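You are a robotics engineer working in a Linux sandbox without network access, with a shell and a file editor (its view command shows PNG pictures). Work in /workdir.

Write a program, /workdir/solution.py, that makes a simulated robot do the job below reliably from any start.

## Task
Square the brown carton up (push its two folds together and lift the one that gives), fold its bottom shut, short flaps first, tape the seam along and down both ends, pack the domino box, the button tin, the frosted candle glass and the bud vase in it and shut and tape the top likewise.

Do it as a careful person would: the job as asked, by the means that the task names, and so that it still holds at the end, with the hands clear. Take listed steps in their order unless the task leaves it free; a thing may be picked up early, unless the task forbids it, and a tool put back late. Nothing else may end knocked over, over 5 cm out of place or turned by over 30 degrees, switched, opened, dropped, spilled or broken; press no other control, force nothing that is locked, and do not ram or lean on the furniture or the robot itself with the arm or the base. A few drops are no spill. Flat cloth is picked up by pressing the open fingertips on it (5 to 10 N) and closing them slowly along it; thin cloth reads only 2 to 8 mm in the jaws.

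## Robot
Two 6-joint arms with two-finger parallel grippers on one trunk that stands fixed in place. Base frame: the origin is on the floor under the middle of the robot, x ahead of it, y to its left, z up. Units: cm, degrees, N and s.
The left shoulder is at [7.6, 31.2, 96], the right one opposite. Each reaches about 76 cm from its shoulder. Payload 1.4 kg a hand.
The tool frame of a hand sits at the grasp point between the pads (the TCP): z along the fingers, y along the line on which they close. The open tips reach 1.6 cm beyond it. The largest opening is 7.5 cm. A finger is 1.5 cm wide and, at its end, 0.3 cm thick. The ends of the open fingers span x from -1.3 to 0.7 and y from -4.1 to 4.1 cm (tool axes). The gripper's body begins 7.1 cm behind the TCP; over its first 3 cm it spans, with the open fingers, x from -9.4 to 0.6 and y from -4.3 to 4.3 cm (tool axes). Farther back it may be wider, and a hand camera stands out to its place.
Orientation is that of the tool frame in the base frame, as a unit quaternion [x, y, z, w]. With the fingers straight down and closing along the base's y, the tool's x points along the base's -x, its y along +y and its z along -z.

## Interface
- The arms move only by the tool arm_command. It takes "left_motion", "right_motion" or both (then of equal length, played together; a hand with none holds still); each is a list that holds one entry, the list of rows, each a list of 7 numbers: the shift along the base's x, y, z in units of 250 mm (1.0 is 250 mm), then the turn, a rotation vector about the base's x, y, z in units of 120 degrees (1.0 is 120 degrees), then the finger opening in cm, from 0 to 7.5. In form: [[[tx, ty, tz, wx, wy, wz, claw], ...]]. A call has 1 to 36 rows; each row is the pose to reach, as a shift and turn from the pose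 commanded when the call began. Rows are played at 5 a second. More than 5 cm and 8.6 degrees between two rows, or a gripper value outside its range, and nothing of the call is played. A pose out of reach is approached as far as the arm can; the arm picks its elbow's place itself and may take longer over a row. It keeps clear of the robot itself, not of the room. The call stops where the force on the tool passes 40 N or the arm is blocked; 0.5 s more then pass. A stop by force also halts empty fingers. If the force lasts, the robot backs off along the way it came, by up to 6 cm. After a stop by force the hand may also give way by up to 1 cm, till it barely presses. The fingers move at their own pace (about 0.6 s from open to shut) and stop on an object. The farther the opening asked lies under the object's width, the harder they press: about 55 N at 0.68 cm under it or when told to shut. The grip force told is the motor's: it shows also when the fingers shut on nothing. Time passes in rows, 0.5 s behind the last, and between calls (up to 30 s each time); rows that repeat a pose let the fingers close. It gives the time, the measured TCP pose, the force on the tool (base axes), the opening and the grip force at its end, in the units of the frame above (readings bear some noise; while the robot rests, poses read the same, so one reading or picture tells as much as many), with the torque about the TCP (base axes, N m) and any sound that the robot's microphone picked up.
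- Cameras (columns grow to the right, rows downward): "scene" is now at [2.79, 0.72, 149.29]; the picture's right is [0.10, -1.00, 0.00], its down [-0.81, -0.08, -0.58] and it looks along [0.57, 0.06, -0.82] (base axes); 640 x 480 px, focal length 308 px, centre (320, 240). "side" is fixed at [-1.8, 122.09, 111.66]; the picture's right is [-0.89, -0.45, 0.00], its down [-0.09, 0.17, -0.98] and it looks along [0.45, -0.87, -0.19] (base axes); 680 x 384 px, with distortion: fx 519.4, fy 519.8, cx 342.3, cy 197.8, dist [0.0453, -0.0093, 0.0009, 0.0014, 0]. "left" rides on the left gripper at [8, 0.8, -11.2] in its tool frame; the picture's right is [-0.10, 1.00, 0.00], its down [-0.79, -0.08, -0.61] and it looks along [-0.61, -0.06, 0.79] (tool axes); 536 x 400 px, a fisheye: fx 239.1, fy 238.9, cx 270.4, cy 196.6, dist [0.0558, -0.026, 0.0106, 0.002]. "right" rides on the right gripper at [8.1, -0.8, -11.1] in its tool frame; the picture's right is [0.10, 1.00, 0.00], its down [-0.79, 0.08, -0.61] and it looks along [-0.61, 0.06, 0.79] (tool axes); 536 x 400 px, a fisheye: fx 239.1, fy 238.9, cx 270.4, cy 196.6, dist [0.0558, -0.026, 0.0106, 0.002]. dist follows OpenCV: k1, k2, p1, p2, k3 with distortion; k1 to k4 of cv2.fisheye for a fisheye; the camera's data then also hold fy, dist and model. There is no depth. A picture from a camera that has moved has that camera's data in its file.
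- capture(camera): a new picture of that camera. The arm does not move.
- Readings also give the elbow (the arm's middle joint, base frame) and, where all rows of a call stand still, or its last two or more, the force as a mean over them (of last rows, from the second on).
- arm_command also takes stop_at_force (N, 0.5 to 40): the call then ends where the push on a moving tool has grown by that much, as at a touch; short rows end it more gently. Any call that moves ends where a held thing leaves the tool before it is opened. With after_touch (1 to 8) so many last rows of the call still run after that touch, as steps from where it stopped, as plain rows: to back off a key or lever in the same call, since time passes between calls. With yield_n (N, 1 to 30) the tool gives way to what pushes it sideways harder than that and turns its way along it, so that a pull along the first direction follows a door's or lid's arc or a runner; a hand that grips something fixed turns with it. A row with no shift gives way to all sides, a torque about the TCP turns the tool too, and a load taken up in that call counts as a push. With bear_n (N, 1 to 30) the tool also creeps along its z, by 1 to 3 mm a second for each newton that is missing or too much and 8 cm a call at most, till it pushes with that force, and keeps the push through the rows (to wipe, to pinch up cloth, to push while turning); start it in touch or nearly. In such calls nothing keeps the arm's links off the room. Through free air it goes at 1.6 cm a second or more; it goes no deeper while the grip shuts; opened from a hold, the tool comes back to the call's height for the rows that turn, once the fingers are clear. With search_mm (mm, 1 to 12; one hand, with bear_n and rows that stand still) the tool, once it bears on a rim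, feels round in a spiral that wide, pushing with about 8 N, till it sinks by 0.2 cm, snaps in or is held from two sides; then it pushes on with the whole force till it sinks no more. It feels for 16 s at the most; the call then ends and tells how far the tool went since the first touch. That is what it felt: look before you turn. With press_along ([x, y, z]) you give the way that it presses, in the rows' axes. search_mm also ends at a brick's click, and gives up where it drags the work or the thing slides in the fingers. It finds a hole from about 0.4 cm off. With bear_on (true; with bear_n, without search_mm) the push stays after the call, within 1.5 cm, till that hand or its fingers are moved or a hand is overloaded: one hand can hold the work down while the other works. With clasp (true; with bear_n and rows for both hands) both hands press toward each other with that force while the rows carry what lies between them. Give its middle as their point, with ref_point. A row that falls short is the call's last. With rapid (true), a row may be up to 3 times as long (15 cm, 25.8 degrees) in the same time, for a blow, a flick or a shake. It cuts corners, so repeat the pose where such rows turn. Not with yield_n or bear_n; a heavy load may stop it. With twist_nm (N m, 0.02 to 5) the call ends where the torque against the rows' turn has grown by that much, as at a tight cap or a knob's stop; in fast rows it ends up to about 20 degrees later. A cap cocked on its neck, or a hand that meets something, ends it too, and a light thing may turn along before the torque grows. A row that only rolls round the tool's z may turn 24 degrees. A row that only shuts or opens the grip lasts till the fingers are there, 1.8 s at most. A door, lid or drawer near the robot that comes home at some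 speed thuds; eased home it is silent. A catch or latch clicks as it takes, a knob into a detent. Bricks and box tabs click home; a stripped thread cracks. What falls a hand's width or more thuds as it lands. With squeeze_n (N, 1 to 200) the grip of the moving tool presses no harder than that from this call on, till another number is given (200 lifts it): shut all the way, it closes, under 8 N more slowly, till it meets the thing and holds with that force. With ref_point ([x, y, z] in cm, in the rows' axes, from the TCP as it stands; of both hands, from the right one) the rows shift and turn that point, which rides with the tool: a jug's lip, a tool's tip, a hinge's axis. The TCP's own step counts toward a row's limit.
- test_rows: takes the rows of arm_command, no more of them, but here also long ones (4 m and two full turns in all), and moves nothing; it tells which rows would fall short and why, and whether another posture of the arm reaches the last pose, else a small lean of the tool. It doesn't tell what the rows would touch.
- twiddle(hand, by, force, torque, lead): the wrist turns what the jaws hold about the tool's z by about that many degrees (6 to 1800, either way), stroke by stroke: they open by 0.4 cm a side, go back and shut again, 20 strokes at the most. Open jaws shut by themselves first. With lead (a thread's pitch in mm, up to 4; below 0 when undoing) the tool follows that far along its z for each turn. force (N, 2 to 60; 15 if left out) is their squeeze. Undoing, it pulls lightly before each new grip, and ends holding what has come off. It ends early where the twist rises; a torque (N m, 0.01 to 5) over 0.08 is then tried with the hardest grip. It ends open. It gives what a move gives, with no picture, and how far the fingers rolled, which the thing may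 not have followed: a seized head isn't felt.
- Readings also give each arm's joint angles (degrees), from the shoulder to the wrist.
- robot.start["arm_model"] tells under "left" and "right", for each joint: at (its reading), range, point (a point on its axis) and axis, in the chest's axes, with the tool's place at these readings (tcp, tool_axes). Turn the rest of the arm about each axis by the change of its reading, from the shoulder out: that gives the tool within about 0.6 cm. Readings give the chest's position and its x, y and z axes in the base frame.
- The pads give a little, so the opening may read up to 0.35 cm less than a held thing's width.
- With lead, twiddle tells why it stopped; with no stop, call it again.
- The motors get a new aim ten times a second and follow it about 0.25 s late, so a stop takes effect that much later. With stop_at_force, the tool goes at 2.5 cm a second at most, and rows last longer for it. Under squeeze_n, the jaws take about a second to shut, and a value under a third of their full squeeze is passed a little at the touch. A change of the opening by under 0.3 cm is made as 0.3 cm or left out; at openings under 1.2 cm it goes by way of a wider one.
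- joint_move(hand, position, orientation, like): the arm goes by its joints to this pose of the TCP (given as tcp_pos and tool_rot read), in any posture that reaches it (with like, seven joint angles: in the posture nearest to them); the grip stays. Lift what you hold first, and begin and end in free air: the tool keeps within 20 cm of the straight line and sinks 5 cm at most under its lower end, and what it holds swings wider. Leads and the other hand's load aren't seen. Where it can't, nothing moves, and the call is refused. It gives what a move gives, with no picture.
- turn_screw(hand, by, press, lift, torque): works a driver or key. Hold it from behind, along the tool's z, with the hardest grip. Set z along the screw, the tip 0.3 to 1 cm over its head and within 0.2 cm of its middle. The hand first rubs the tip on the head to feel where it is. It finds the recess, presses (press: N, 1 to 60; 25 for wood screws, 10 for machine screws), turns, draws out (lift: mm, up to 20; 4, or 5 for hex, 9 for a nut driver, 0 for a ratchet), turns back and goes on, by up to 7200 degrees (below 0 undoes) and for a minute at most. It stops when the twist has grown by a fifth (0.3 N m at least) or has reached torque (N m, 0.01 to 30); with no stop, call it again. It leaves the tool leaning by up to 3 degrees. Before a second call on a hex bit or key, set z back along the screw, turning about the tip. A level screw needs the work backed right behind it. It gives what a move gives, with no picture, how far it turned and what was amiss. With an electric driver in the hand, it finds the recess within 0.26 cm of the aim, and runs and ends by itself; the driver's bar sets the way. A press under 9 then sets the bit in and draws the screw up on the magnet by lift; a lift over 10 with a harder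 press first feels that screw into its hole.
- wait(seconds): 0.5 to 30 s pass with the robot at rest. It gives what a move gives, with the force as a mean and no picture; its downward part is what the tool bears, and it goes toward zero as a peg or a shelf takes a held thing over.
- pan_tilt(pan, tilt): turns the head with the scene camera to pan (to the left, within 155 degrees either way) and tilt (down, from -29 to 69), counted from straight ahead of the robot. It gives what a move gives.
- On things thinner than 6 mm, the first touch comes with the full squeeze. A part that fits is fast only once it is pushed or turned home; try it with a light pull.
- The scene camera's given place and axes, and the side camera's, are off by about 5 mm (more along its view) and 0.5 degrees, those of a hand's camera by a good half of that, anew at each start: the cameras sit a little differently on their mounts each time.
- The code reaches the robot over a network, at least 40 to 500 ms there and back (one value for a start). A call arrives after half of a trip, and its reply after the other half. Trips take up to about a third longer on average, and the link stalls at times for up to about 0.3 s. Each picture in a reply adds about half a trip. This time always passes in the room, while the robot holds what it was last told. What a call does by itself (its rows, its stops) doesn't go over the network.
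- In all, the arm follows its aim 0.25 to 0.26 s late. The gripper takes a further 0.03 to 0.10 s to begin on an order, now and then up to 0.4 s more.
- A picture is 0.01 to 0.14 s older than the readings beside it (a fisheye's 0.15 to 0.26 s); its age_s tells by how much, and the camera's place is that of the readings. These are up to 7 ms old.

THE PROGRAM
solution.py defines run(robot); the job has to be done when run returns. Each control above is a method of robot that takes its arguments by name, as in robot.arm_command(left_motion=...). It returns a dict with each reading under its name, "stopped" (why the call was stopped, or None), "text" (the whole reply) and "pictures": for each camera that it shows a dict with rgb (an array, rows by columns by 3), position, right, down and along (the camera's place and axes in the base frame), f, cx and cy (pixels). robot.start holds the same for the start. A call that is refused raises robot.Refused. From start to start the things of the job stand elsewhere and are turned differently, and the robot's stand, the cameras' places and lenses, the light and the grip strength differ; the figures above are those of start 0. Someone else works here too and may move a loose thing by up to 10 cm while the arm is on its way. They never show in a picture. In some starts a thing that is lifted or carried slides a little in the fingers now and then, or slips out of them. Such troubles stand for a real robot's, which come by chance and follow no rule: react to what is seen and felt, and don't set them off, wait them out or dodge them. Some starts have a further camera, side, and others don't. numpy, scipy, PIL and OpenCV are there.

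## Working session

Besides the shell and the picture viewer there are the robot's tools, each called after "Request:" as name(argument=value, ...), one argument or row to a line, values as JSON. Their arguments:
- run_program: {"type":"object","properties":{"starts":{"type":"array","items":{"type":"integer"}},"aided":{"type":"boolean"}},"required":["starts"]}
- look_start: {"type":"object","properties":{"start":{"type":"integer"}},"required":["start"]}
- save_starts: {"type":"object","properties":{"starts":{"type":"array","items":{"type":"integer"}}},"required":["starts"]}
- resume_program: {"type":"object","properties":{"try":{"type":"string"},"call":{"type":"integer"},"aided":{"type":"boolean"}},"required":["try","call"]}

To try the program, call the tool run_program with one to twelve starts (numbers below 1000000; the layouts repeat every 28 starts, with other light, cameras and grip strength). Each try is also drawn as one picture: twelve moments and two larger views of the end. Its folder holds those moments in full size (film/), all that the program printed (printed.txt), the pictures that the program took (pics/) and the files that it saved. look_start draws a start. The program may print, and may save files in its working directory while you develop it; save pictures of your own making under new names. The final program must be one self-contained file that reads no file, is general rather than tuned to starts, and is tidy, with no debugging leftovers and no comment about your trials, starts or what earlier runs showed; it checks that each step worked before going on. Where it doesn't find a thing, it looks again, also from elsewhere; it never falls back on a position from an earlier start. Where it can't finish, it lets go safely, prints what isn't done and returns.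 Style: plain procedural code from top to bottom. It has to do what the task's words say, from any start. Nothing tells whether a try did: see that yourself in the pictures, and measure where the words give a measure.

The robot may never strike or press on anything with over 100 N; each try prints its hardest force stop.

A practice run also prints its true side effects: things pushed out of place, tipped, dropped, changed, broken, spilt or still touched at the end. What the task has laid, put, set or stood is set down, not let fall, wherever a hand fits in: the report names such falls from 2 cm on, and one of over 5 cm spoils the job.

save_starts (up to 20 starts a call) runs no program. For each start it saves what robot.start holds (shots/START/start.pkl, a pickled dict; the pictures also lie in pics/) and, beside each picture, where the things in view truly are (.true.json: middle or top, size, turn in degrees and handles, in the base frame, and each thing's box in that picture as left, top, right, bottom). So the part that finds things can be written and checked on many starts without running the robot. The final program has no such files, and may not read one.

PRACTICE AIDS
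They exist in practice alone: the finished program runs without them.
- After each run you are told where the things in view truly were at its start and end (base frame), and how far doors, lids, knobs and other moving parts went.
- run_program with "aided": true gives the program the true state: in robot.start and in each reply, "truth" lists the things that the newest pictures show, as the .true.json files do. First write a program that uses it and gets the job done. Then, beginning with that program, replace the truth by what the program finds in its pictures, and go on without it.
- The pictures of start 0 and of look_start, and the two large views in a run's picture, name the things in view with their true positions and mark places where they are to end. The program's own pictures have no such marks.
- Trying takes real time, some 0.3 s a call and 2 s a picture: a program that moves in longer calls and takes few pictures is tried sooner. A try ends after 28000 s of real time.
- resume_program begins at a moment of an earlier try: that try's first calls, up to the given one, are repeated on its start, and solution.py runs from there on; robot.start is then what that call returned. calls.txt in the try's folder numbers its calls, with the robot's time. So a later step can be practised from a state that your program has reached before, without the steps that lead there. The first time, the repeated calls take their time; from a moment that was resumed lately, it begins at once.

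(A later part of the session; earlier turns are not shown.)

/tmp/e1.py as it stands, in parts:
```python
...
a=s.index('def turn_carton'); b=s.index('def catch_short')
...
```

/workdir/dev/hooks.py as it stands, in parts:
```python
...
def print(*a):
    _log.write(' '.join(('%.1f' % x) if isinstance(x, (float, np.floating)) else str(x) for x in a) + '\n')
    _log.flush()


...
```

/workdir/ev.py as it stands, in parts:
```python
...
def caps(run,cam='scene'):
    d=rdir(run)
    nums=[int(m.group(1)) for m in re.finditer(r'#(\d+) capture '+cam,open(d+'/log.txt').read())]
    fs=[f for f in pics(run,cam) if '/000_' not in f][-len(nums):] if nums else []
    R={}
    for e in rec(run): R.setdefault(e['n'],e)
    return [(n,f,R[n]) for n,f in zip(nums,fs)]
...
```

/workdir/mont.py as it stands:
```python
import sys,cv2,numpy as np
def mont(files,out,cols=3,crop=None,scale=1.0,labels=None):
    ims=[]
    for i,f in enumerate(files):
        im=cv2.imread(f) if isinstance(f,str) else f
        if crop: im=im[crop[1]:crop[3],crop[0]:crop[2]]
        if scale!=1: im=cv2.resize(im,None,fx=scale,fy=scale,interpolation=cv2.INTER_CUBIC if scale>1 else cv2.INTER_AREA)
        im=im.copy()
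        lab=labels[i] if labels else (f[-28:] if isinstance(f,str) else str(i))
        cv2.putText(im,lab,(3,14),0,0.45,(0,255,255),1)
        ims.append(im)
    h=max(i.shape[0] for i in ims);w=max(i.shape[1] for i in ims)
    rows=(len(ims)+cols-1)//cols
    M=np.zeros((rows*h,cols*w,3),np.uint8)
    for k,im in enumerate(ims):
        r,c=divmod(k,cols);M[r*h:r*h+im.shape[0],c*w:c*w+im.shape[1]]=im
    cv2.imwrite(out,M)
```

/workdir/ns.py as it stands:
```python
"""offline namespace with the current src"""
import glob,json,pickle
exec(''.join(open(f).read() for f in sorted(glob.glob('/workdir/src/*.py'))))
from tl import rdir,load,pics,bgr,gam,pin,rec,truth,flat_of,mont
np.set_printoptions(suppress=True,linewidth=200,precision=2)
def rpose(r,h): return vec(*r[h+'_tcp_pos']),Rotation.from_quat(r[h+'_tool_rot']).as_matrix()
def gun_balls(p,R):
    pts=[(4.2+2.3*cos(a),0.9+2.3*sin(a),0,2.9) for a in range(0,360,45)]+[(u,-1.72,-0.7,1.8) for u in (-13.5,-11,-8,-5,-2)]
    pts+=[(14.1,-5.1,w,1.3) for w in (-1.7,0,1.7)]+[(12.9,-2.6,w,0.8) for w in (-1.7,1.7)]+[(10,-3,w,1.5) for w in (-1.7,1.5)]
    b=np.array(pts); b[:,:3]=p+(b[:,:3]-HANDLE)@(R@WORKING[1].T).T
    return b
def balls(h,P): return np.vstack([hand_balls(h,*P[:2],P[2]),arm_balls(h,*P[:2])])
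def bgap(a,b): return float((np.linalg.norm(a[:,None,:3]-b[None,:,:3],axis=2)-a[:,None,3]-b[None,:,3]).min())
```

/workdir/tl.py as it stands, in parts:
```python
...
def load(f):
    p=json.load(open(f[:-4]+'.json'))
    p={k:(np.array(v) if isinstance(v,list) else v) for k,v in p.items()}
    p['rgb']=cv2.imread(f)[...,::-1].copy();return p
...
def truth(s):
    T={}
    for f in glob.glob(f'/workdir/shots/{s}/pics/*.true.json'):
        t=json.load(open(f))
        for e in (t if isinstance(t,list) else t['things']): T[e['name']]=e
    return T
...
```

Request:
run_program(
  starts=[47,43,54,37],
  aided=true,
)

```text
start 47: the program ran to its end; ended at 267 s after 186 calls; force stops 0; side effects: none; picture: runs/126_start47/film.png
truly, at the start (base frame, cm): brown carton middle [49.5, -4.5, 74.2], turned -90.0 degrees; domino box middle [53.4, 31.6, 75.7], turned -55.0 degrees; brown carton inside top [45.0, -4.5, 81.8], turned -90.0 degrees; button tin middle [66.3, 23.3, 75.7], turned 60.0 degrees; frosted candle glass middle [68.0, -36.0, 77.2], turned 98.0 degrees; bud vase middle [66.4, -12.7, 77.6], turned -132.0 degrees; brown carton back bottom flap middle [40.6, -19.5, 75.1], turned to 0.0 degrees (shut 90.0, open 0.0); brown carton front bottom flap middle [40.6, -4.5, 74.2], turned to 0.0 degrees (shut 90.0, open 0.0); brown carton left bottom flap middle [41.0, -1.0, 74.8], turned to 0.0 degrees (shut 90.0, open 0.0); brown carton back wall middle [49.5, -19.5, 75.1], turned to 178.0 degrees (shut 90.0, open 0.0); short shaker middle [42.5, 30.0, 76.7], turned -101.0 degrees; brown carton left wall middle [49.5, -1.0, 74.8], turned to 2.0 degrees (shut 90.0, open 0.0); brown carton back top flap middle [58.4, -19.5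, 75.1], turned to 0.0 degrees (shut 90.0, open 0.0); brown carton front top flap middle [58.4, -4.5, 74.2], turned to 0.0 degrees (shut 90.0, open 0.0); brown carton left top flap middle [58.0, -1.0, 74.8], turned to 0.0 degrees (shut 90.0, open 0.0); tall shaker middle [46.5, 16.0, 78.7], turned -81.0 degrees
truly, at the end (base frame, cm): brown carton middle [49.5, -4.5, 74.2], turned -90.0 degrees; domino box middle [53.4, 31.6, 75.7], turned -55.0 degrees; brown carton inside top [45.0, -4.5, 81.8], turned -90.0 degrees; button tin middle [66.3, 23.3, 75.7], turned 60.0 degrees; frosted candle glass middle [68.0, -36.0, 77.2], turned 98.0 degrees; bud vase middle [66.4, -12.7, 77.6], turned -132.0 degrees; short shaker middle [42.5, 30.0, 76.7], turned -101.0 degrees; brown carton back bottom flap middle [40.6, -19.5, 75.1], turned to 0.0 degrees (shut 90.0, open 0.0); red tape gun middle [54.9, -50.8, 76.9], turned 6.0 degrees; brown carton back wall middle [49.5, -19.5, 75.1], turned to 178.0 degrees (shut 90.0, open 0.0); tall shaker middle [46.5, 16.0, 78.7], turned -81.0 degrees
truly, parts that move: brown carton back bottom flap turns from 90 (shut) to 0 (open) degrees: 0 at the start, 0 to 0 on the way, 0 at the end; brown carton front bottom flap turns from 90 (shut) to 0 (open) degrees: 0 at the start, 0 to 0 on the way, 0 at the end; brown carton left bottom flap turns from 90 (shut) to 0 (open) degrees: 0 at the start, 0 to 0 on the way, 0 at the end; brown carton back wall turns from 90 (shut) to 0 (open) degrees: 178 at the start, 178 to 178 on the way, 178 at the end; brown carton left wall turns from 90 (shut) to 0 (open) degrees: 2 at the start, 2 to 2 on the way, 2 at the end; brown carton back top flap turns from 90 (shut) to 0 (open) degrees: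 0 at the start, 0 to 0 on the way, 0 at the end; brown carton front top flap turns from 90 (shut) to 0 (open) degrees: 0 at the start, 0 to 0 on the way, 0 at the end; brown carton left top flap turns from 90 (shut) to 0 (open) degrees: 0 at the start, 0 to 0 on the way, 0 at the end

start 43: the program ran to its end; ended at 327 s after 186 calls; force stops 0; side effects: none; picture: runs/126_start43/film.png
truly, at the start (base frame, cm): brown carton middle [39.5, 5.5, 74.2], turned -90.0 degrees; domino box middle [47.0, 43.0, 75.7], turned 43.0 degrees; brown carton inside top [35.0, 5.5, 81.8], turned -90.0 degrees; button tin middle [58.7, 15.3, 75.7], turned 113.0 degrees; frosted candle glass middle [57.9, -3.8, 77.2], turned -149.0 degrees; bud vase middle [46.5, -23.7, 77.6], turned -178.0 degrees; tall shaker middle [36.5, 26.0, 78.7], turned -81.0 degrees; brown carton left bottom flap middle [31.0, 9.0, 74.8], turned to 0.0 degrees (shut 90.0, open 0.0); brown carton left wall middle [39.5, 9.0, 74.8], turned to 2.0 degrees (shut 90.0, open 0.0); brown carton front bottom flap middle [30.6, 5.5, 74.2], turned to 0.0 degrees (shut 90.0, open 0.0); red tape gun middle [44.9, -40.8, 76.9], turned 6.0 degrees; brown carton left top flap middle [48.0, 9.0, 74.8], turned to 0.0 degrees (shut 90.0, open 0.0); short shaker middle [32.5, 40.0, 76.7], turned -101.0 degrees; brown carton front top flap middle [48.4, 5.5, 74.2], turned to 0.0 degrees (shut 90.0, open 0.0); brown carton back bottom flap middle [30.6, -9.5, 75.1], turned to 0.0 degrees (shut 90.0, open 0.0); brown carton back wall middle [39.5, -9.5, 75.1], turned to 178.0 degrees (shut 90.0, open 0.0)
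truly, at the end (base frame, cm): brown carton middle [39.5, 5.5, 74.2], turned -90.0 degrees; domino box middle [47.0, 43.0, 75.7], turned 43.0 degrees; brown carton inside top [35.0, 5.5, 81.8], turned -90.0 degrees; button tin middle [58.7, 15.3, 75.7], turned 113.0 degrees; frosted candle glass middle [57.9, -3.8, 77.2], turned -149.0 degrees; bud vase middle [46.5, -23.7, 77.6], turned -178.0 degrees; short shaker middle [32.5, 40.0, 76.7], turned -101.0 degrees; tall shaker middle [36.5, 26.0, 78.7], turned -81.0 degrees; red tape gun middle [44.9, -40.8, 76.9], turned 6.0 degrees; brown carton right bottom flap middle [31.0, -13.0, 74.4], turned to -0.0 degrees (shut 90.0, open 0.0); brown carton right wall middle [39.5, -13.0, 74.4], turned to 2.0 degrees (shut 90.0, open 0.0)
truly, parts that move: brown carton left bottom flap turns from 90 (shut) to 0 (open) degrees: 0 at the start, 0 to 0 on the way, 0 at the end; brown carton left wall turns from 90 (shut) to 0 (open) degrees: 2 at the start, 2 to 2 on the way, 2 at the end; brown carton front bottom flap turns from 90 (shut) to 0 (open) degrees: 0 at the start, 0 to 0 on the way, 0 at the end; brown carton left top flap turns from 90 (shut) to 0 (open) degrees: 0 at the start, 0 to 0 on the way, 0 at the end; brown carton front top flap turns from 90 (shut) to 0 (open) degrees: 0 at the start, 0 to 0 on the way, 0 at the end; brown carton back bottom flap turns from 90 (shut) to 0 (open) degrees: 0 at the start, 0 to 0 on the way, 0 at the end; brown carton back wall turns from 90 (shut) to 0 (open) degrees: 178 at the start, 178 to 178 on the way, 178 at the end; brown carton right bottom flap turns from 90 (shut) to 0 (open) degrees: -0 at the start, -0 to -0 on the way, -0 at the end

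start 54: the program ran to its end; ended at 267 s after 186 calls; force stops 0; side effects: none; picture: runs/126_start54/film.png
truly, at the start (base frame, cm): domino box middle [60.6, 24.4, 75.7], turned 113.0 degrees; brown carton inside top [35.5, 2.1, 81.8], turned -73.0 degrees; button tin middle [66.3, 4.5, 75.7], turned 160.0 degrees; frosted candle glass middle [43.1, -25.7, 77.2], turned 138.0 degrees; bud vase middle [65.0, -12.4, 77.6], turned -91.0 degrees; brown carton back bottom flap middle [35.7, -13.5, 75.1], turned to 0.0 degrees (shut 90.0, open 0.0); brown carton left bottom flap middle [30.6, 4.3, 74.8], turned to 0.0 degrees (shut 90.0, open 0.0); brown carton left wall middle [38.7, 6.8, 74.8], turned to 2.0 degrees (shut 90.0, open 0.0); brown carton front bottom flap middle [31.2, 0.8, 74.2], turned to 0.0 degrees (shut 90.0, open 0.0); tall shaker middle [41.5, 26.0, 78.7], turned -81.0 degrees; brown carton back wall middle [44.2, -10.9, 75.1], turned to 178.0 degrees (shut 90.0, open 0.0); brown carton left top flap middle [46.8, 9.3, 74.8], turned to 0.0 degrees (shut 90.0, open 0.0); brown carton front top flap middle [48.2, 6.1, 74.2], turned to 0.0 degrees (shut 90.0, open 0.0); brown carton back top flap middle [52.7, -8.2, 75.1], turned to 0.0 degrees (shut 90.0, open 0.0); short shaker middle [37.5, 40.0, 76.7], turned -101.0 degrees; red tape gun middle [49.9, -40.8, 76.9], turned 6.0 degrees
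truly, at the end (base frame, cm): domino box middle [60.6, 24.4, 75.7], turned 113.0 degrees; brown carton inside top [35.5, 2.1, 81.8], turned -73.0 degrees; button tin middle [66.3, 4.5, 75.7], turned 160.0 degrees; frosted candle glass middle [43.1, -25.7, 77.2], turned 138.0 degrees; bud vase middle [65.0, -12.4, 77.6], turned -91.0 degrees; short shaker middle [37.5, 40.0, 76.7], turned -101.0 degrees; tall shaker middle [41.5, 26.0, 78.7], turned -81.0 degrees; red tape gun middle [49.9, -40.8, 76.9], turned 6.0 degrees; brown carton right bottom flap middle [37.1, -16.7, 74.4], turned to -0.0 degrees (shut 90.0, open 0.0); brown carton back bottom flap middle [35.7, -13.5, 75.1], turned to 0.0 degrees (shut 90.0, open 0.0)
truly, parts that move: brown carton back bottom flap turns from 90 (shut) to 0 (open) degrees: 0 at the start, 0 to 0 on the way, 0 at the end; brown carton left bottom flap turns from 90 (shut) to 0 (open) degrees: 0 at the start, 0 to 0 on the way, 0 at the end; brown carton left wall turns from 90 (shut) to 0 (open) degrees: 2 at the start, 2 to 2 on the way, 2 at the end; brown carton front bottom flap turns from 90 (shut) to 0 (open) degrees: 0 at the start, 0 to 0 on the way, 0 at the end; brown carton back wall turns from 90 (shut) to 0 (open) degrees: 178 at the start, 178 to 178 on the way, 178 at the end; brown carton left top flap turns from 90 (shut) to 0 (open) degrees: 0 at the start, 0 to 0 on the way, 0 at the end; brown carton front top flap turns from 90 (shut) to 0 (open) degrees: 0 at the start, 0 to 0 on the way, 0 at the end; brown carton back top flap turns from 90 (shut) to 0 (open) degrees: 0 at the start, 0 to 0 on the way, 0 at the end

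start 37: the program ran to its end; ended at 338 s after 186 calls; force stops 0; side effects: none; picture: runs/126_start37/film.png
truly, at the start (base frame, cm): brown carton middle [43.9, 5.3, 74.2], turned -82.0 degrees; domino box middle [63.1, 34.8, 75.7], turned -136.0 degrees; brown carton inside top [39.5, 4.7, 81.8], turned -82.0 degrees; button tin middle [67.3, 9.0, 75.7], turned 12.0 degrees; frosted candle glass middle [65.8, -6.9, 77.2], turned 120.0 degrees; bud vase middle [49.0, -24.7, 77.6], turned -51.0 degrees; brown carton left bottom flap middle [35.0, 7.6, 74.8], turned to 0.0 degrees (shut 90.0, open 0.0); tall shaker middle [41.5, 26.0, 78.7], turned -81.0 degrees; brown carton front bottom flap middle [35.1, 4.1, 74.2], turned to 0.0 degrees (shut 90.0, open 0.0); brown carton left wall middle [43.4, 8.8, 74.8], turned to 2.0 degrees (shut 90.0, open 0.0); brown carton left top flap middle [51.8, 9.9, 74.8], turned to 0.0 degrees (shut 90.0, open 0.0); brown carton front top flap middle [52.7, 6.5, 74.2], turned to 0.0 degrees (shut 90.0, open 0.0); short shaker middle [37.5, 40.0, 76.7], turned -101.0 degrees; red tape gun middle [49.9, -40.8, 76.9], turned 6.0 degrees; brown carton back bottom flap middle [37.1, -10.8, 75.1], turned to 0.0 degrees (shut 90.0, open 0.0); brown carton back wall middle [45.9, -9.6, 75.1], turned to 178.0 degrees (shut 90.0, open 0.0)
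truly, at the end (base frame, cm): brown carton middle [43.9, 5.3, 74.2], turned -82.0 degrees; domino box middle [63.1, 34.8, 75.7], turned -136.0 degrees; brown carton inside top [39.5, 4.7, 81.8], turned -82.0 degrees; button tin middle [67.3, 9.0, 75.7], turned 12.0 degrees; frosted candle glass middle [65.8, -6.9, 77.2], turned 120.0 degrees; bud vase middle [49.0, -24.7, 77.6], turned -51.0 degrees; short shaker middle [37.5, 40.0, 76.7], turned -101.0 degrees; tall shaker middle [41.5, 26.0, 78.7], turned -81.0 degrees; red tape gun middle [49.9, -40.8, 76.9], turned 6.0 degrees; brown carton right bottom flap middle [38.0, -14.2, 74.4], turned to -0.0 degrees (shut 90.0, open 0.0); brown carton back bottom flap middle [37.1, -10.8, 75.1], turned to 0.0 degrees (shut 90.0, open 0.0)
truly, parts that move: brown carton left bottom flap turns from 90 (shut) to 0 (open) degrees: 0 at the start, 0 to 0 on the way, 0 at the end; brown carton front bottom flap turns from 90 (shut) to 0 (open) degrees: 0 at the start, 0 to 0 on the way, 0 at the end; brown carton left wall turns from 90 (shut) to 0 (open) degrees: 2 at the start, 2 to 2 on the way, 2 at the end; brown carton left top flap turns from 90 (shut) to 0 (open) degrees: 0 at the start, 0 to 0 on the way, 0 at the end; brown carton front top flap turns from 90 (shut) to 0 (open) degrees: 0 at the start, 0 to 0 on the way, 0 at the end; brown carton back bottom flap turns from 90 (shut) to 0 (open) degrees: 0 at the start, 0 to 0 on the way, 0 at the end; brown carton back wall turns from 90 (shut) to 0 (open) degrees: 178 at the start, 178 to 178 on the way, 178 at the end; brown carton right bottom flap turns from 90 (shut) to 0 (open) degrees: -0 at the start, -0 to -0 on the way, -0 at the end
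```

```bash
cd /workdir && cat > c1.py <<'EOF'
from ev import *
import sys
run=sys.argv[1]; ims=[]
for cam in('right','left'):
  for n,f,e in caps(run,cam)[:30:8]:
    raw=load(f); a=gam(bgr(raw['rgb']),0.75).copy()
    for k in e['fresh']:
        t=e['truth'][k]
        if 'box' in t and 'carton' not in k: l,tp,r,b=t['box']; cv2.rectangle(a,(l,tp),(r,b),(0,0,255),1)
    ims.append(a)
mont(ims,'v/a.png',4)
EOF
./py c1.py 126_start47
```

```text
(no output)
```

View /workdir/v/a.png

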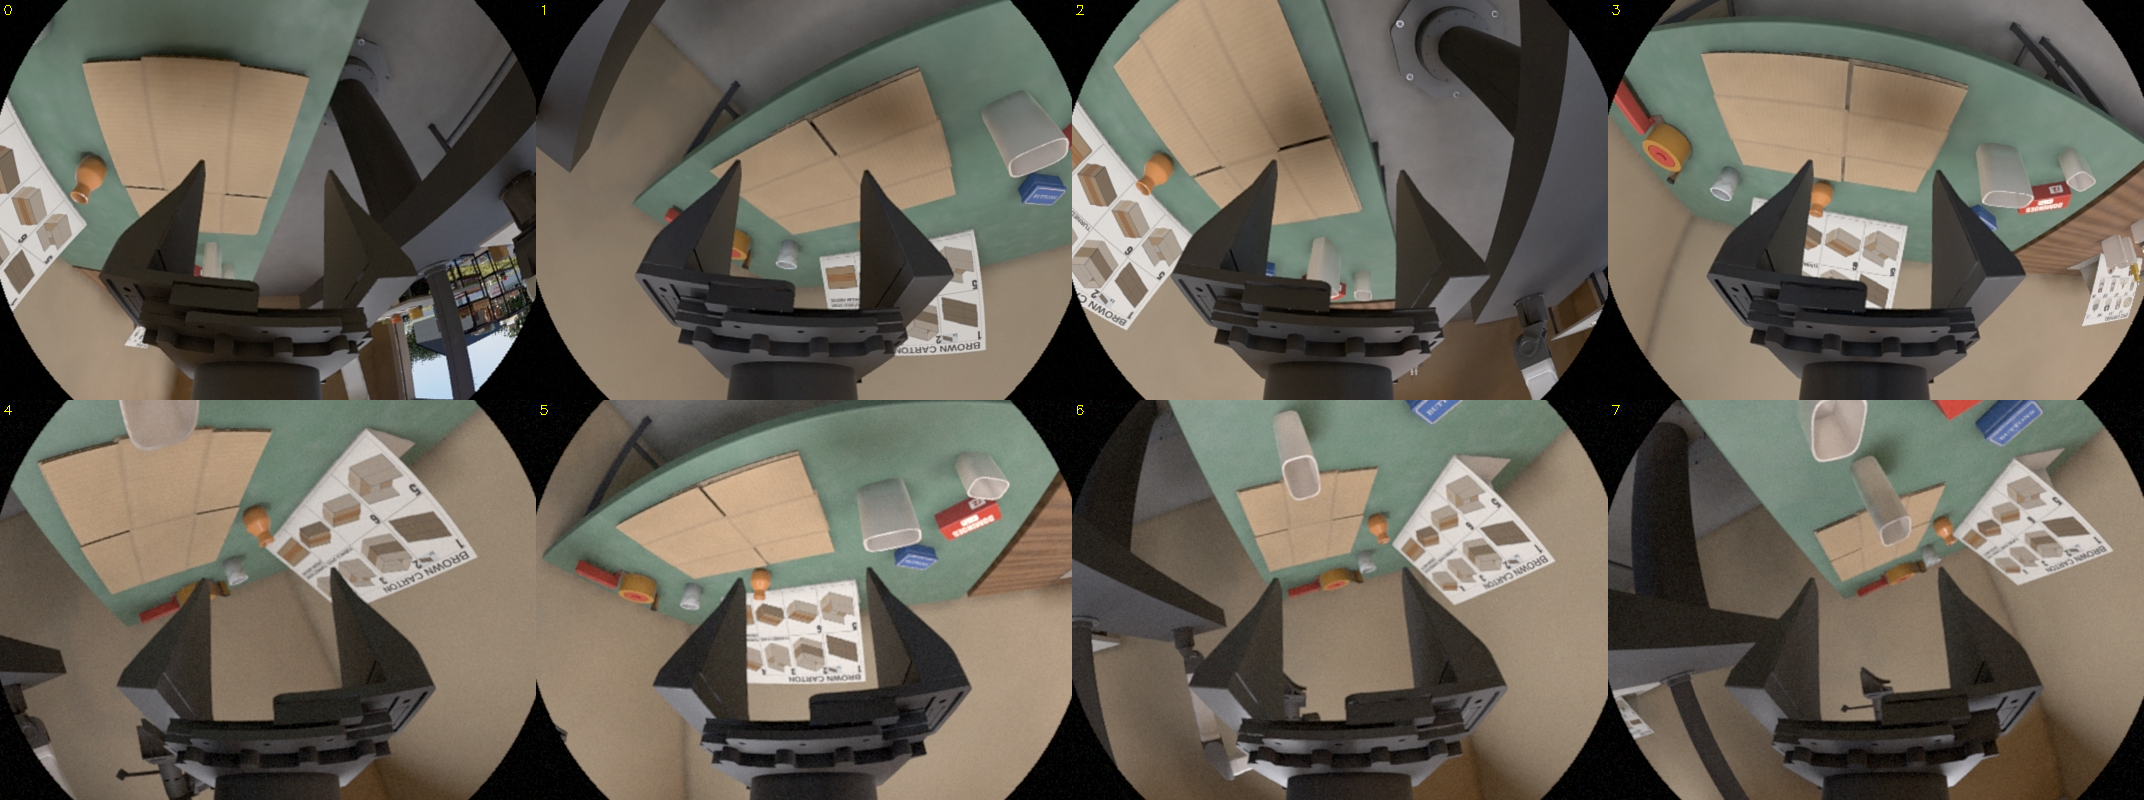

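```bash
cd /workdir && cat tl.py | head -50; cat dry.py | grep -n 'def table' -A8; ./py - <<'EOF' 2>&1 | head -40
EOF
cat > c2.py <<'EOF'
from ev import *
T=truth(47%28)
for k,v in T.items():
    if 'carton' in k: print(k,{a:b for a,b in v.items() if a not in('name','box','shut_open','moves')})
import pickle; print(pickle.load(open('leaf.pkl','rb'))[19])
e=caps('126_start47','right')[0][2]; print(e['r'].keys()); print(e['state']['EDGES'], e['state']['WORLD']['leaflet'], e['state']['CARTON'])
EOF
./py c2.py
```

```text
import json,glob,cv2,numpy as np,pickle
exec(open('/workdir/dev/kin.py').read());exec(open('/workdir/dev/cam.py').read())
from mont import mont
np.set_printoptions(suppress=True,linewidth=200,precision=2)
def load(f):
    p=json.load(open(f[:-4]+'.json'))
    p={k:(np.array(v) if isinstance(v,list) else v) for k,v in p.items()}
    p['rgb']=cv2.imread(f)[...,::-1].copy();return p
def rdir(run):
    import os
    return f'/workdir/runs/{run}' if os.path.isdir(f'/workdir/runs/{run}') else sorted(glob.glob(f'/workdir/runs/{run}*'))[0]
def pics(run,cam=''):
    return sorted(glob.glob(f'{rdir(run)}/pics/*{cam}.png'),key=lambda f:int(f.split('/')[-1].split('_')[0]))
def bgr(a): return np.ascontiguousarray(a[...,::-1])
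def gam(a,g=0.6): return (255*(a/255.)**g).astype(np.uint8)
def pin(p,target,fov=30,n=400,up=Z):
    a=unit(np.asarray(target,float)-p['position']);u=unit(np.cross(a,up));v=np.cross(a,u)
    s=np.linspace(-1,1,n)*np.tan(np.radians(fov/2))
    return plane_view(p,p['position']+a,u,v,s,s)
def rec(run):
    f=open(rdir(run)+'/rec.pkl','rb');o=[]
    while 1:
        try:o.append(pickle.load(f))
        except EOFError: return o
def trace(run,a=0,b=999,names=('left wall',)):
    for e in rec(run):
        if a<=e['n']<=b:
            r=e['r'];T=e['truth'];c=T.get('brown carton',{})
            print(e['n'],r['time'],'L',r['left_tcp_pos'],r['left_force'],'R',r['right_tcp_pos'],r['right_force'],[T.get('brown carton '+n,{}).get('now') for n in names],c.get('centre'),c.get('yaw'),c.get('tilt'))
def truth(s):
    T={}
    for f in glob.glob(f'/workdir/shots/{s}/pics/*.true.json'):
        t=json.load(open(f))
        for e in (t if isinstance(t,list) else t['things']): T[e['name']]=e
    return T
def flat_of(s):
    """middle of the front wall and its yaw"""
    T=truth(s)
    if 'brown carton' in T: return np.array(T['brown carton']['centre']),T['brown carton']['yaw']
    offs={'front bottom flap':(0,-8.9),'front top flap':(0,8.85),'left wall':(-3.5,0),'back wall':(15,0),'back bottom flap':(15,-8.85),'back top flap':(15,8.9),'left bottom flap':(-3.5,-8.5),'right bottom flap':(18.5,-8.6)}
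    a=[(offs[k[13:]],t['centre'][:2]) for k,t in T.items() if k[13:] in offs]
    P=np.array([x[0] for x in a]);Q=np.array([x[1] for x in a])
    p,q=P-P.mean(0),Q-Q.mean(0)
    yaw=np.degrees(np.arctan2((p[:,0]*q[:,1]-p[:,1]*q[:,0]).sum(),(p*q).sum()))
    c=Q.mean(0)-rot(Z,yaw)[:2,:2]@P.mean(0)
    return np.array([*c,74.2]),yaw
40:def table(d,e):
41-    WORLD.clear()
42-    WORLD.update({'tall shaker':(vec(31.5+d,26+e),-81),'short shaker':(vec(27.5+d,40+e),-101),'tape gun':(vec(39.9+d,-40.8+e),6)})
43-    EDGES.update(near=18+d,right=-62+e,left=58+e,foot=63+d)
44-def rate(gun=False,lim=5,where=False):
45-    o={}
46-    def put(k,v,line):
47-        if k not in o or v<o[k][0]: o[k]=(v,line)
48-    for tag,A,dev,W,held,line in TRACK:
brown carton {'centre': [49.5, -4.5, 74.2], 'size': [22.0, 10.1, 0.4], 'yaw': -90.0, 'tilt': 0, 'foot_top_z': [74.0, 74.3]}
brown carton inside {'top': [45.0, -4.5, 81.8], 'size': [20.8, 13.8], 'yaw': -90.0}
brown carton back bottom flap {'centre': [40.6, -19.5, 75.1], 'handles': [[37.6, -23.1, 75.1]], 'axis': [0.0, -1.0, 0.0], 'pivot': [44.4, -19.5, 75.1], 'now': 0.0}
brown carton left bottom flap {'centre': [41.0, -1.0, 74.8], 'handles': [[38.0, -3.4, 74.9]], 'axis': [0.0, -1.0, 0.03], 'pivot': [44.8, -1.0, 74.8], 'now': 0.0}
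brown carton front bottom flap {'centre': [40.6, -4.5, 74.2], 'handles': [[37.6, -0.9, 74.2]], 'axis': [0.0, 1.0, 0.0], 'pivot': [44.4, -4.5, 74.2], 'now': 0.0}
brown carton back wall {'centre': [49.5, -19.5, 75.1], 'axis': [-1.0, 0.0, 0.0], 'pivot': [49.5, -30.5, 74.9], 'now': 178.0}
brown carton left wall {'centre': [49.5, -1.0, 74.8], 'axis': [-1.0, 0.0, 0.0], 'pivot': [49.5, -8.5, 74.9], 'now': 2.0}
brown carton back top flap {'centre': [58.4, -19.5, 75.1], 'handles': [[61.4, -19.5, 75.1]], 'axis': [0.0, 1.0, 0.0], 'pivot': [54.6, -19.5, 75.1], 'now': 0.0}
brown carton left top flap {'centre': [58.0, -1.0, 74.8], 'handles': [[61.0, -1.0, 74.8]], 'axis': [0.0, 1.0, -0.03], 'pivot': [54.2, -1.0, 74.8], 'now': 0.0}
brown carton front top flap {'centre': [58.4, -4.5, 74.2], 'handles': [[61.4, -4.5, 74.2]], 'axis': [0.0, -1.0, 0.0], 'pivot': [54.6, -4.5, 74.2], 'now': 0.0}
(array([ 80.1, -13.6]), np.float64(0.0))
dict_keys(['stopped', 'text', 'time', 'left_tcp_pos', 'left_tool_rot', 'left_force', 'left_mean force', 'left_moment', 'left_gripper_width', 'left_gripper_force', 'left_joint angles', 'left_elbow', 'right_tcp_pos', 'right_tool_rot', 'right_force', 'right_mean force', 'right_moment', 'right_gripper_width', 'right_gripper_force', 'right_joint angles', 'right_elbow', 'chest position', 'chest axes', 'head pan, tilt', 'truth'])
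{'near': np.float64(32.0), 'right': np.float64(-68.5), 'left': np.float64(48.5)} (array([ 78.27, -10.4 ]), np.float64(0.0)) {'stance': array([[ 0.,  0., -1.],
       [ 0.,  1., -0.],
       [ 1.,  0., -0.]]), 'shut': False, 'shear': np.float64(-88.7), 'flaps': [np.float64(0.0), np.float64(0.0), np.float64(0.0), np.float64(0.0)], 'mid': array([ 49.5 , -10.56,  74.34]), 'turn': np.float64(0.75)}
```

```bash
cd /workdir && cat build.py && wc -l src/* dev/* && cat src/00* src/10_kin.py src/20_motion.py
```

```text
"""build.py main.py [run call]...: solution.py = src + hooks + dev overrides + main; build.py final: src alone."""
import sys, glob, pickle, base64, os, zlib
src = ''.join(open(f).read() for f in sorted(glob.glob('/workdir/src/*.py')))
if sys.argv[1] != 'final':
    res = []
    for run, n in zip(sys.argv[2::2], sys.argv[3::2]):
        d = '/workdir/runs/' + run
        d = d if os.path.isdir(d) else sorted(glob.glob(d + '*'))[0]
        f = open(d + '/rec.pkl', 'rb'); hit = None
        while True:
            try: e = pickle.load(f)
            except EOFError: break
            if e['n'] == int(n): hit = e
        assert hit, 'no such call'
        key = list(hit['r']['left_tcp_pos']) + list(hit['r']['right_tcp_pos']) + [hit['r']['time']]
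        res.append((key, base64.b64encode(zlib.compress(pickle.dumps({k: hit[k] for k in ('n', 'aim', 'truth', 'state') if k in hit}))).decode()))
    src += open('/workdir/dev/hooks.py').read() + '\nRESUME = %r\n' % res + ''.join(open(f).read() for f in os.environ.get('EXTRA', '').split()) + open(sys.argv[1]).read()
open('/workdir/solution.py', 'w').write(src)
compile(src, 'solution.py', 'exec')
   179 src/10_kin.py
   151 src/20_motion.py
    42 src/30_world.py
   353 src/32_vision.py
   113 src/35_hands.py
   283 src/40_carton.py
    61 src/42_turn.py
   166 src/45_tape.py
   190 src/50_things.py
   262 src/60_job.py
    30 dev/cal.py
    40 dev/cam.py
    28 dev/coll.py
    20 dev/e1.py
    28 dev/e10.py
     9 dev/e11.py
    22 dev/e12.py
    15 dev/e13.py
    31 dev/e14.py
     7 dev/e15.py
    22 dev/e16.py
    41 dev/e2.py
    11 dev/e3.py
    30 dev/e4.py
    32 dev/e5.py
    24 dev/e6.py
    18 dev/e7.py
    21 dev/e8.py
     6 dev/e9.py
    18 dev/ends.py
    32 dev/ff.py
    79 dev/gun0.py
   220 dev/hooks.py
   157 dev/hooks_old.py
   102 dev/kin.py
     3 dev/main.py
    24 dev/map1.py
    33 dev/map2.py
    22 dev/map3.py
   221 dev/mot.py
    12 dev/q1.py
    22 dev/q2.py
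    17 dev/sq.py
   112 dev/st1.py
    73 dev/st2.py
    52 dev/st3.py
    41 dev/st4.py
    31 dev/x1.py
  3506 total
"""Makes up a flat carton, tapes its bottom, packs four things in it, and shuts and tapes its top.

Lengths are in cm, angles in degrees, forces in N. A pose is (place, axes) or (place, axes, opening).
"""
import itertools

import cv2
import numpy as np
from scipy import ndimage, optimize
from scipy.spatial.transform import Rotation

X, Y, Z = np.eye(3)
TABLE = 74.0
SIDE = {'left': 1.0, 'right': -1.0}
OTHER = {'left': 'right', 'right': 'left'}
DOWN = np.diag([-1.0, 1.0, -1.0])


class Trouble(Exception):
    """A step did not work."""


# ---------------------------------------------------------------- geometry

def vec(*numbers):
    return np.array(numbers, float)


def unit(v):
    return np.asarray(v, float) / np.linalg.norm(v)


def capped(v, length):
    return v * min(1.0, length / max(np.linalg.norm(v), 1e-6))


def sin(angle):
    return np.sin(np.radians(angle))


def cos(angle):
    return np.cos(np.radians(angle))


def bearing(v):
    return np.degrees(np.arctan2(v[1], v[0]))


def wrap(angle, period=360):
    return (angle + period / 2) % period - period / 2


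def turned(v):
    return cv2.Rodrigues(np.radians(v))[0]


def rot(axis, angle):
    return turned(unit(axis) * angle)


def rotvec(R):
    return Rotation.from_matrix(R).as_rotvec(degrees=True)


def frame(z, x):
    """Tool axes with the fingers along z and the camera side as near to x as may be."""
    z = unit(z)
    x = unit(x - z * np.dot(x, z))
    return np.column_stack([x, np.cross(z, x), z])


def leaning(toward, lean):
    """Tool axes with the fingers down, but pointing toward this side by lean; the camera is on the other side."""
    return frame(toward * sin(lean) - Z * cos(lean), -toward)


# ---------------------------------------------------------------- the arms

LOW = vec(-148, -88, 2, -88, 2, -118)
HIGH = vec(173, 118, 175, 88, 178, 118)
STIFFNESS = vec(80, 80, 80, 10, 10, 10)


def joints_for(hand, p, R):
    """The six joint angles of a pose, and the degrees left to the nearest joint's end (below 0: out of reach)."""
    s = SIDE[hand]
    w = p - 16.63 * R[:, 2] - 4.4 * R[:, 0] - vec(6, 30 * s, 96)
    pan = bearing(w)
    A = rot(Z, -pan) @ R
    pitch = bearing((A[2, 2], A[0, 2])) % 360
    lean = np.degrees(np.arcsin(np.clip(A[1, 2], -1, 1)))
    out, up = np.hypot(w[0], w[1]) - 2 - 7.4 * sin(pitch), w[2] - 7.4 * cos(pitch)
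    stretch = (out ** 2 + up ** 2 - 26.4 ** 2 - 25.224 ** 2) / (2 * 26.4 * 25.224)
    bend = np.degrees(np.arccos(np.clip(stretch, -1, 1)))
    shoulder = bearing((up, out)) - bearing((26.4 + 25.224 * cos(bend), 25.224 * sin(bend)))
    elbow = bend + 13.76
    roll = bearing(((rot(Y, pitch) @ rot(X, -lean)).T @ A)[:, 0])
    q = vec(-s * pan, shoulder, elbow, pitch - shoulder - elbow, 90 + s * lean, -s * roll)
    return q, min((q - LOW).min(), (HIGH - q).min(), bend - 10 if stretch < 1 else -10 - 100 * (stretch - 1))


def chain(hand, q):
    """The tool's place and axes at these joint angles, with a point on each joint's axis and that axis."""
    s = SIDE[hand]
    p, R = vec(6, 30 * s, 96), np.eye(3)
    links = (((0, 0, 0), -s * Z, 0), ((2, 0, 0), Y, 0), ((0, 0, 26.4), Y, 90), ((24.5, 0, 6), Y, 90),
             ((0, 0, -7.4), s * X, 90), ((0, 0, 0), s * Z, 0))
    points, axes = [], []
    for (shift, axis, zero), angle in zip(links, q):
        p = p + R @ shift
        points.append(p)
        axes.append(R @ axis)
        R = R @ turned(axis * (angle - zero))
    return p + R @ vec(-4.4, 0, -16.63), R @ DOWN, np.array(points), np.array(axes)


def room(hand, p, R):
    return joints_for(hand, p, R)[1]


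def reachable(hand, p, R, margin=3.0):
    """The tool's axes, turned as little as is needed for the arm to reach p."""
    for _ in range(30):
        if room(hand, p, R) >= margin:
            break
        R = max((rot(axis, d) @ R for axis in (X, Y, Z) for d in (-1.5, 1.5)), key=lambda Q: room(hand, p, Q))
    return R


def bending(hand, q, push, at):
    """How far the soft joints give when a point of the tool pushes with this force."""
    p, R, points, axes = chain(hand, q)
    return np.degrees(np.cross(axes, (p + R @ at - points) / 100) @ push / STIFFNESS)


def loaded(hand, p, R, push, at=(0, 0, 1.3)):
    """The pose to ask for so that the arm rests at p, R while a point of the tool pushes with this force."""
    q = joints_for(hand, p, R)[0]
    return chain(hand, q + bending(hand, q, push, at))[:2]


def tips_at(hand, tip, R, opening, push=(0, 0, 0)):
    """The pose that puts the point between the fingertips at tip, pushing with this force."""
    R = reachable(hand, tip - 1.5 * R[:, 2], R, 5)
    return (*loaded(hand, tip - 1.5 * R[:, 2], R, push), opening)


def hand_balls(hand, p, R, opening):
    """Balls (x, y, z, radius) that fill the fingers, the hand, its camera and the wrist."""
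    balls = []
    for z, back, half in ((1.3, -0.7, 0.2), (0.2, -1.8, 0.35), (-1.2, -3.0, 0.55), (-2.8, -4.4, 0.75),
                          (-4.4, -6.0, 0.95), (-6.0, -8.3, 1.15)):
        for x in np.linspace(0.6 - half, back, int(2 - back / 1.3)):
            balls += [(x, s * (opening / 2 + half), z, half) for s in (1, -1)]
    balls += [(x, y, -8.0, 0.95) for x in np.linspace(-8.6, -0.2, 6) for y in np.linspace(-3.5, 3.5, 5)]
    balls += [(-4.4, 0, z, 3.0) for z in (-11, -13, -15, -17.5)] + [(-8.2, 0, -9.6, 1.5)]
    balls += [(x, 0.6 * SIDE[hand], -11.8, 0.6) for x in (0, 1.5, 3, 4.5, 6)] + [(8.4, 0.8 * SIDE[hand], -11.8, 1.9)]
    balls = np.array(balls)
    balls[:, :3] = p + balls[:, :3] @ R.T
    return balls


def arm_balls(hand, p, R):
    """Balls that fill the wrist motor and the two long links."""
    _, _, points, axes = chain(hand, joints_for(hand, p, R)[0])
    balls = [(*(points[4] + SIDE[hand] * d * axes[4]), 4.0) for d in (0.0, 4.0, 8.0)]
    for a, b in ((3, 2), (2, 1)):
        balls += [(*(points[a] + f * (points[b] - points[a])), 4.5) for f in np.linspace(0, 1, 7)]
    return np.array(balls)


def gap_to_block(balls, middle, axes, half):
    """The least distance from the balls to a block (below 0 inside it)."""
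    d = np.abs((balls[:, :3] - middle) @ axes) - half
    return (np.linalg.norm(np.maximum(d, 0), axis=1) + np.minimum(d.max(1), 0) - balls[:, 3]).min()


def gap_to_trunk(balls):
    return (np.maximum(balls[:, 0] - 16.5, balls[:, 2] - 91.5) - balls[:, 3]).min()


# ---------------------------------------------------------------- moving

LINK = {}       # the robot and its last reply
AIM = {}        # for each hand: the pose that is wanted
SENT = {}       # the pose that was commanded for it
HEADING = {}    # the way that each joint last went, from -1 to 1
LOAD = {}       # the weight in the hand, and its place in the tool's axes
TAKEN = {}      # the pose at which the hand took that weight up
EMPTY = (0.0, np.zeros(3))


def begin(robot):
    LINK.update(robot=robot, reply=robot.start)
    for hand in SIDE:
        AIM[hand] = (*pose(hand), float(np.clip(opening(hand), 0, 7.5)))
        SENT[hand] = pose(hand)
        HEADING[hand], LOAD[hand] = np.zeros(6), EMPTY


def call(name, **arguments):
    robot = LINK['robot']
    try:
        reply = getattr(robot, name)(**arguments)
    except robot.Refused as refusal:
        raise Trouble(f'the robot refused: {refusal}')
    if 'left_tcp_pos' in reply:
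        LINK['reply'] = reply
    return reply


def pose(hand):
    reply = LINK['reply']
    return vec(*reply[hand + '_tcp_pos']), Rotation.from_quat(reply[hand + '_tool_rot']).as_matrix()


def fingertips(hand):
    p, R = pose(hand)
    return p + 1.5 * R[:, 2]


def opening(hand):
    return LINK['reply'][hand + '_gripper_width']


def between(a, b, f):
    return a[0] + f * (b[0] - a[0]), turned(f * rotvec(b[1] @ a[1].T)) @ a[1]


def rows_apart(a, b, shift, turn):
    return max(np.linalg.norm(b[0] - a[0]) / shift, np.linalg.norm(rotvec(b[1] @ a[1].T)) / turn)


def lead(hand, before, after):
    """The command that takes the hand to a pose: each joint is sent ahead by what friction and load keep it back."""
    q = joints_for(hand, *after[:2])[0]
    way = HEADING[hand] = np.clip(HEADING[hand] + (q - joints_for(hand, *before[:2])[0]) / 0.3, -1, 1)
    reach = np.linalg.norm(after[0][:2] - 10 * after[1][:2, 2] - vec(6, 30 * SIDE[hand]))
    lag = vec(0.25, 0.026 * reach, 0.6 if way[2] > 0 else 0.95, 1.2, 0.75, 0.75)
    q = q + way * lag + bending(hand, q, LOAD[hand][0] * Z, LOAD[hand][1])
    return (*chain(hand, np.clip(q, LOW + 0.5, HIGH - 0.5))[:2], after[2])


def send(hand):
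    """Commands a hand's pose outright. Rows count from the commanded pose, and one that falls short shifts it."""
    call('joint_move', hand=hand, position=SENT[hand][0].tolist(), like=LINK['reply'][hand + '_joint angles'],
         orientation=Rotation.from_matrix(SENT[hand][1]).as_quat().tolist())


def halt(hands, stopped):
    """After a call that ended early: makes the poses at which the hands stand their commanded ones, as a stop does."""
    for hand in SIDE if stopped else hands:
        SENT[hand], AIM[hand], HEADING[hand] = pose(hand), (*pose(hand), AIM[hand][2]), np.zeros(6)
        if not stopped:
            send(hand)


def move(left=None, right=None, speed=20.0, turn=38.0, **how):
    """Takes one or both hands through their poses, in step with each other. Gives the sounds heard meanwhile."""
    ways = {hand: way if isinstance(way, list) else [way] for hand, way in (('left', left), ('right', right)) if way}
    track = {hand: [] for hand in ways}
    for k in range(max(map(len, ways.values()))):
        start = dict(AIM)
        goal = {hand: way[min(k, len(way) - 1)] for hand, way in ways.items()}
        count = int(max(rows_apart(start[hand], goal[hand], speed / 5, turn / 5) for hand in ways) + 0.999) or 1
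        for f in np.arange(1, count + 1) / count:
            step = {}
            for hand in ways:
                p, R = between(start[hand], goal[hand], f)
                before, AIM[hand] = AIM[hand], (p, reachable(hand, p, R), goal[hand][2])
                step[hand] = (track[hand][-1] if track[hand] else SENT[hand], lead(hand, before, AIM[hand]))
            parts = int(max(rows_apart(*pair, 4.9, 8.5) for pair in step.values())) + 1
            for hand, (a, b) in step.items():
                track[hand] += [(*between(a, b, part / parts), b[2]) for part in range(1, parts + 1)]
    sounds = ''
    for first in range(0, len(next(iter(track.values()))), 36):
        rows = {hand + '_motion': [[[*((p - SENT[hand][0]) / 25).tolist(), *(rotvec(R @ SENT[hand][1].T) / 120).tolist(),
                                     float(g)] for p, R, g in track[hand][first:first + 36]]] for hand in ways}
        reply = call('arm_command', **rows, **how)
        sounds += str(reply.get('heard', ''))
        if reply['stopped'] or 'out of reach' in reply['text']:
            halt(ways, reply['stopped'])
            raise Trouble(reply['stopped'] or 'a pose was out of reach')
        SENT.update({hand: track[hand][first:first + 36][-1][:2] for hand in ways})
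    return sounds


def swing(hand, goal):
    """Poses that take the hand to the goal by turning all joints evenly, without sagging on the way."""
    start = AIM[hand]
    q0, q1 = (joints_for(hand, *end[:2])[0] for end in (start, goal))
    count = int(np.abs(q1 - q0).max() / 12) + 1
    way = []
    for f in np.arange(1, count + 1) / count:
        p, R = chain(hand, q0 + f * (q1 - q0))[:2]
        way.append((vec(*p[:2], max(p[2], start[0][2] + f * (goal[0][2] - start[0][2]))), R, goal[2]))
    return way


def grip(hand, width, force=30):
    """Opens or shuts the fingers where they are, and tells how wide they stand."""
    try:
        move(**{hand: [(*AIM[hand][:2], width)] * 2}, squeeze_n=force)
    except Trouble:
        if abs(opening(hand) - width) > 0.5:
            raise
    return opening(hand)


def rest(*hands):
    """Takes the hands out to the sides, where they hide little."""
    move(**{hand: swing(hand, (vec(30, 42 * SIDE[hand], 106), leaning(X, 20), 7.5)) for hand in hands}, speed=24)
    for hand in hands:
        if rows_apart(pose(hand), AIM[hand], 0.8, 2.2) > 1:
            send(hand)


def shifted(hand, by, width=None):
    p, R, g = AIM[hand]
    return p + by, R, g if width is None else width


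def felt(hand, at=(0, 0, 1.3)):
    """The force with which a point of the tool pushes, from how far the joints stand off their aim."""
    p, R = pose(hand)
    q = joints_for(hand, p, R)[0]
    _, _, points, axes = chain(hand, q)
    torque = STIFFNESS * np.radians(joints_for(hand, *AIM[hand][:2])[0] - q)
    trust = vec(1, 1, 1, 4, 6, 6)
    return np.linalg.lstsq(np.cross(axes, (p + R @ at - points) / 100) * trust[:, None], torque * trust, rcond=None)[0]cat: 'src/00*': No such file or directory
```

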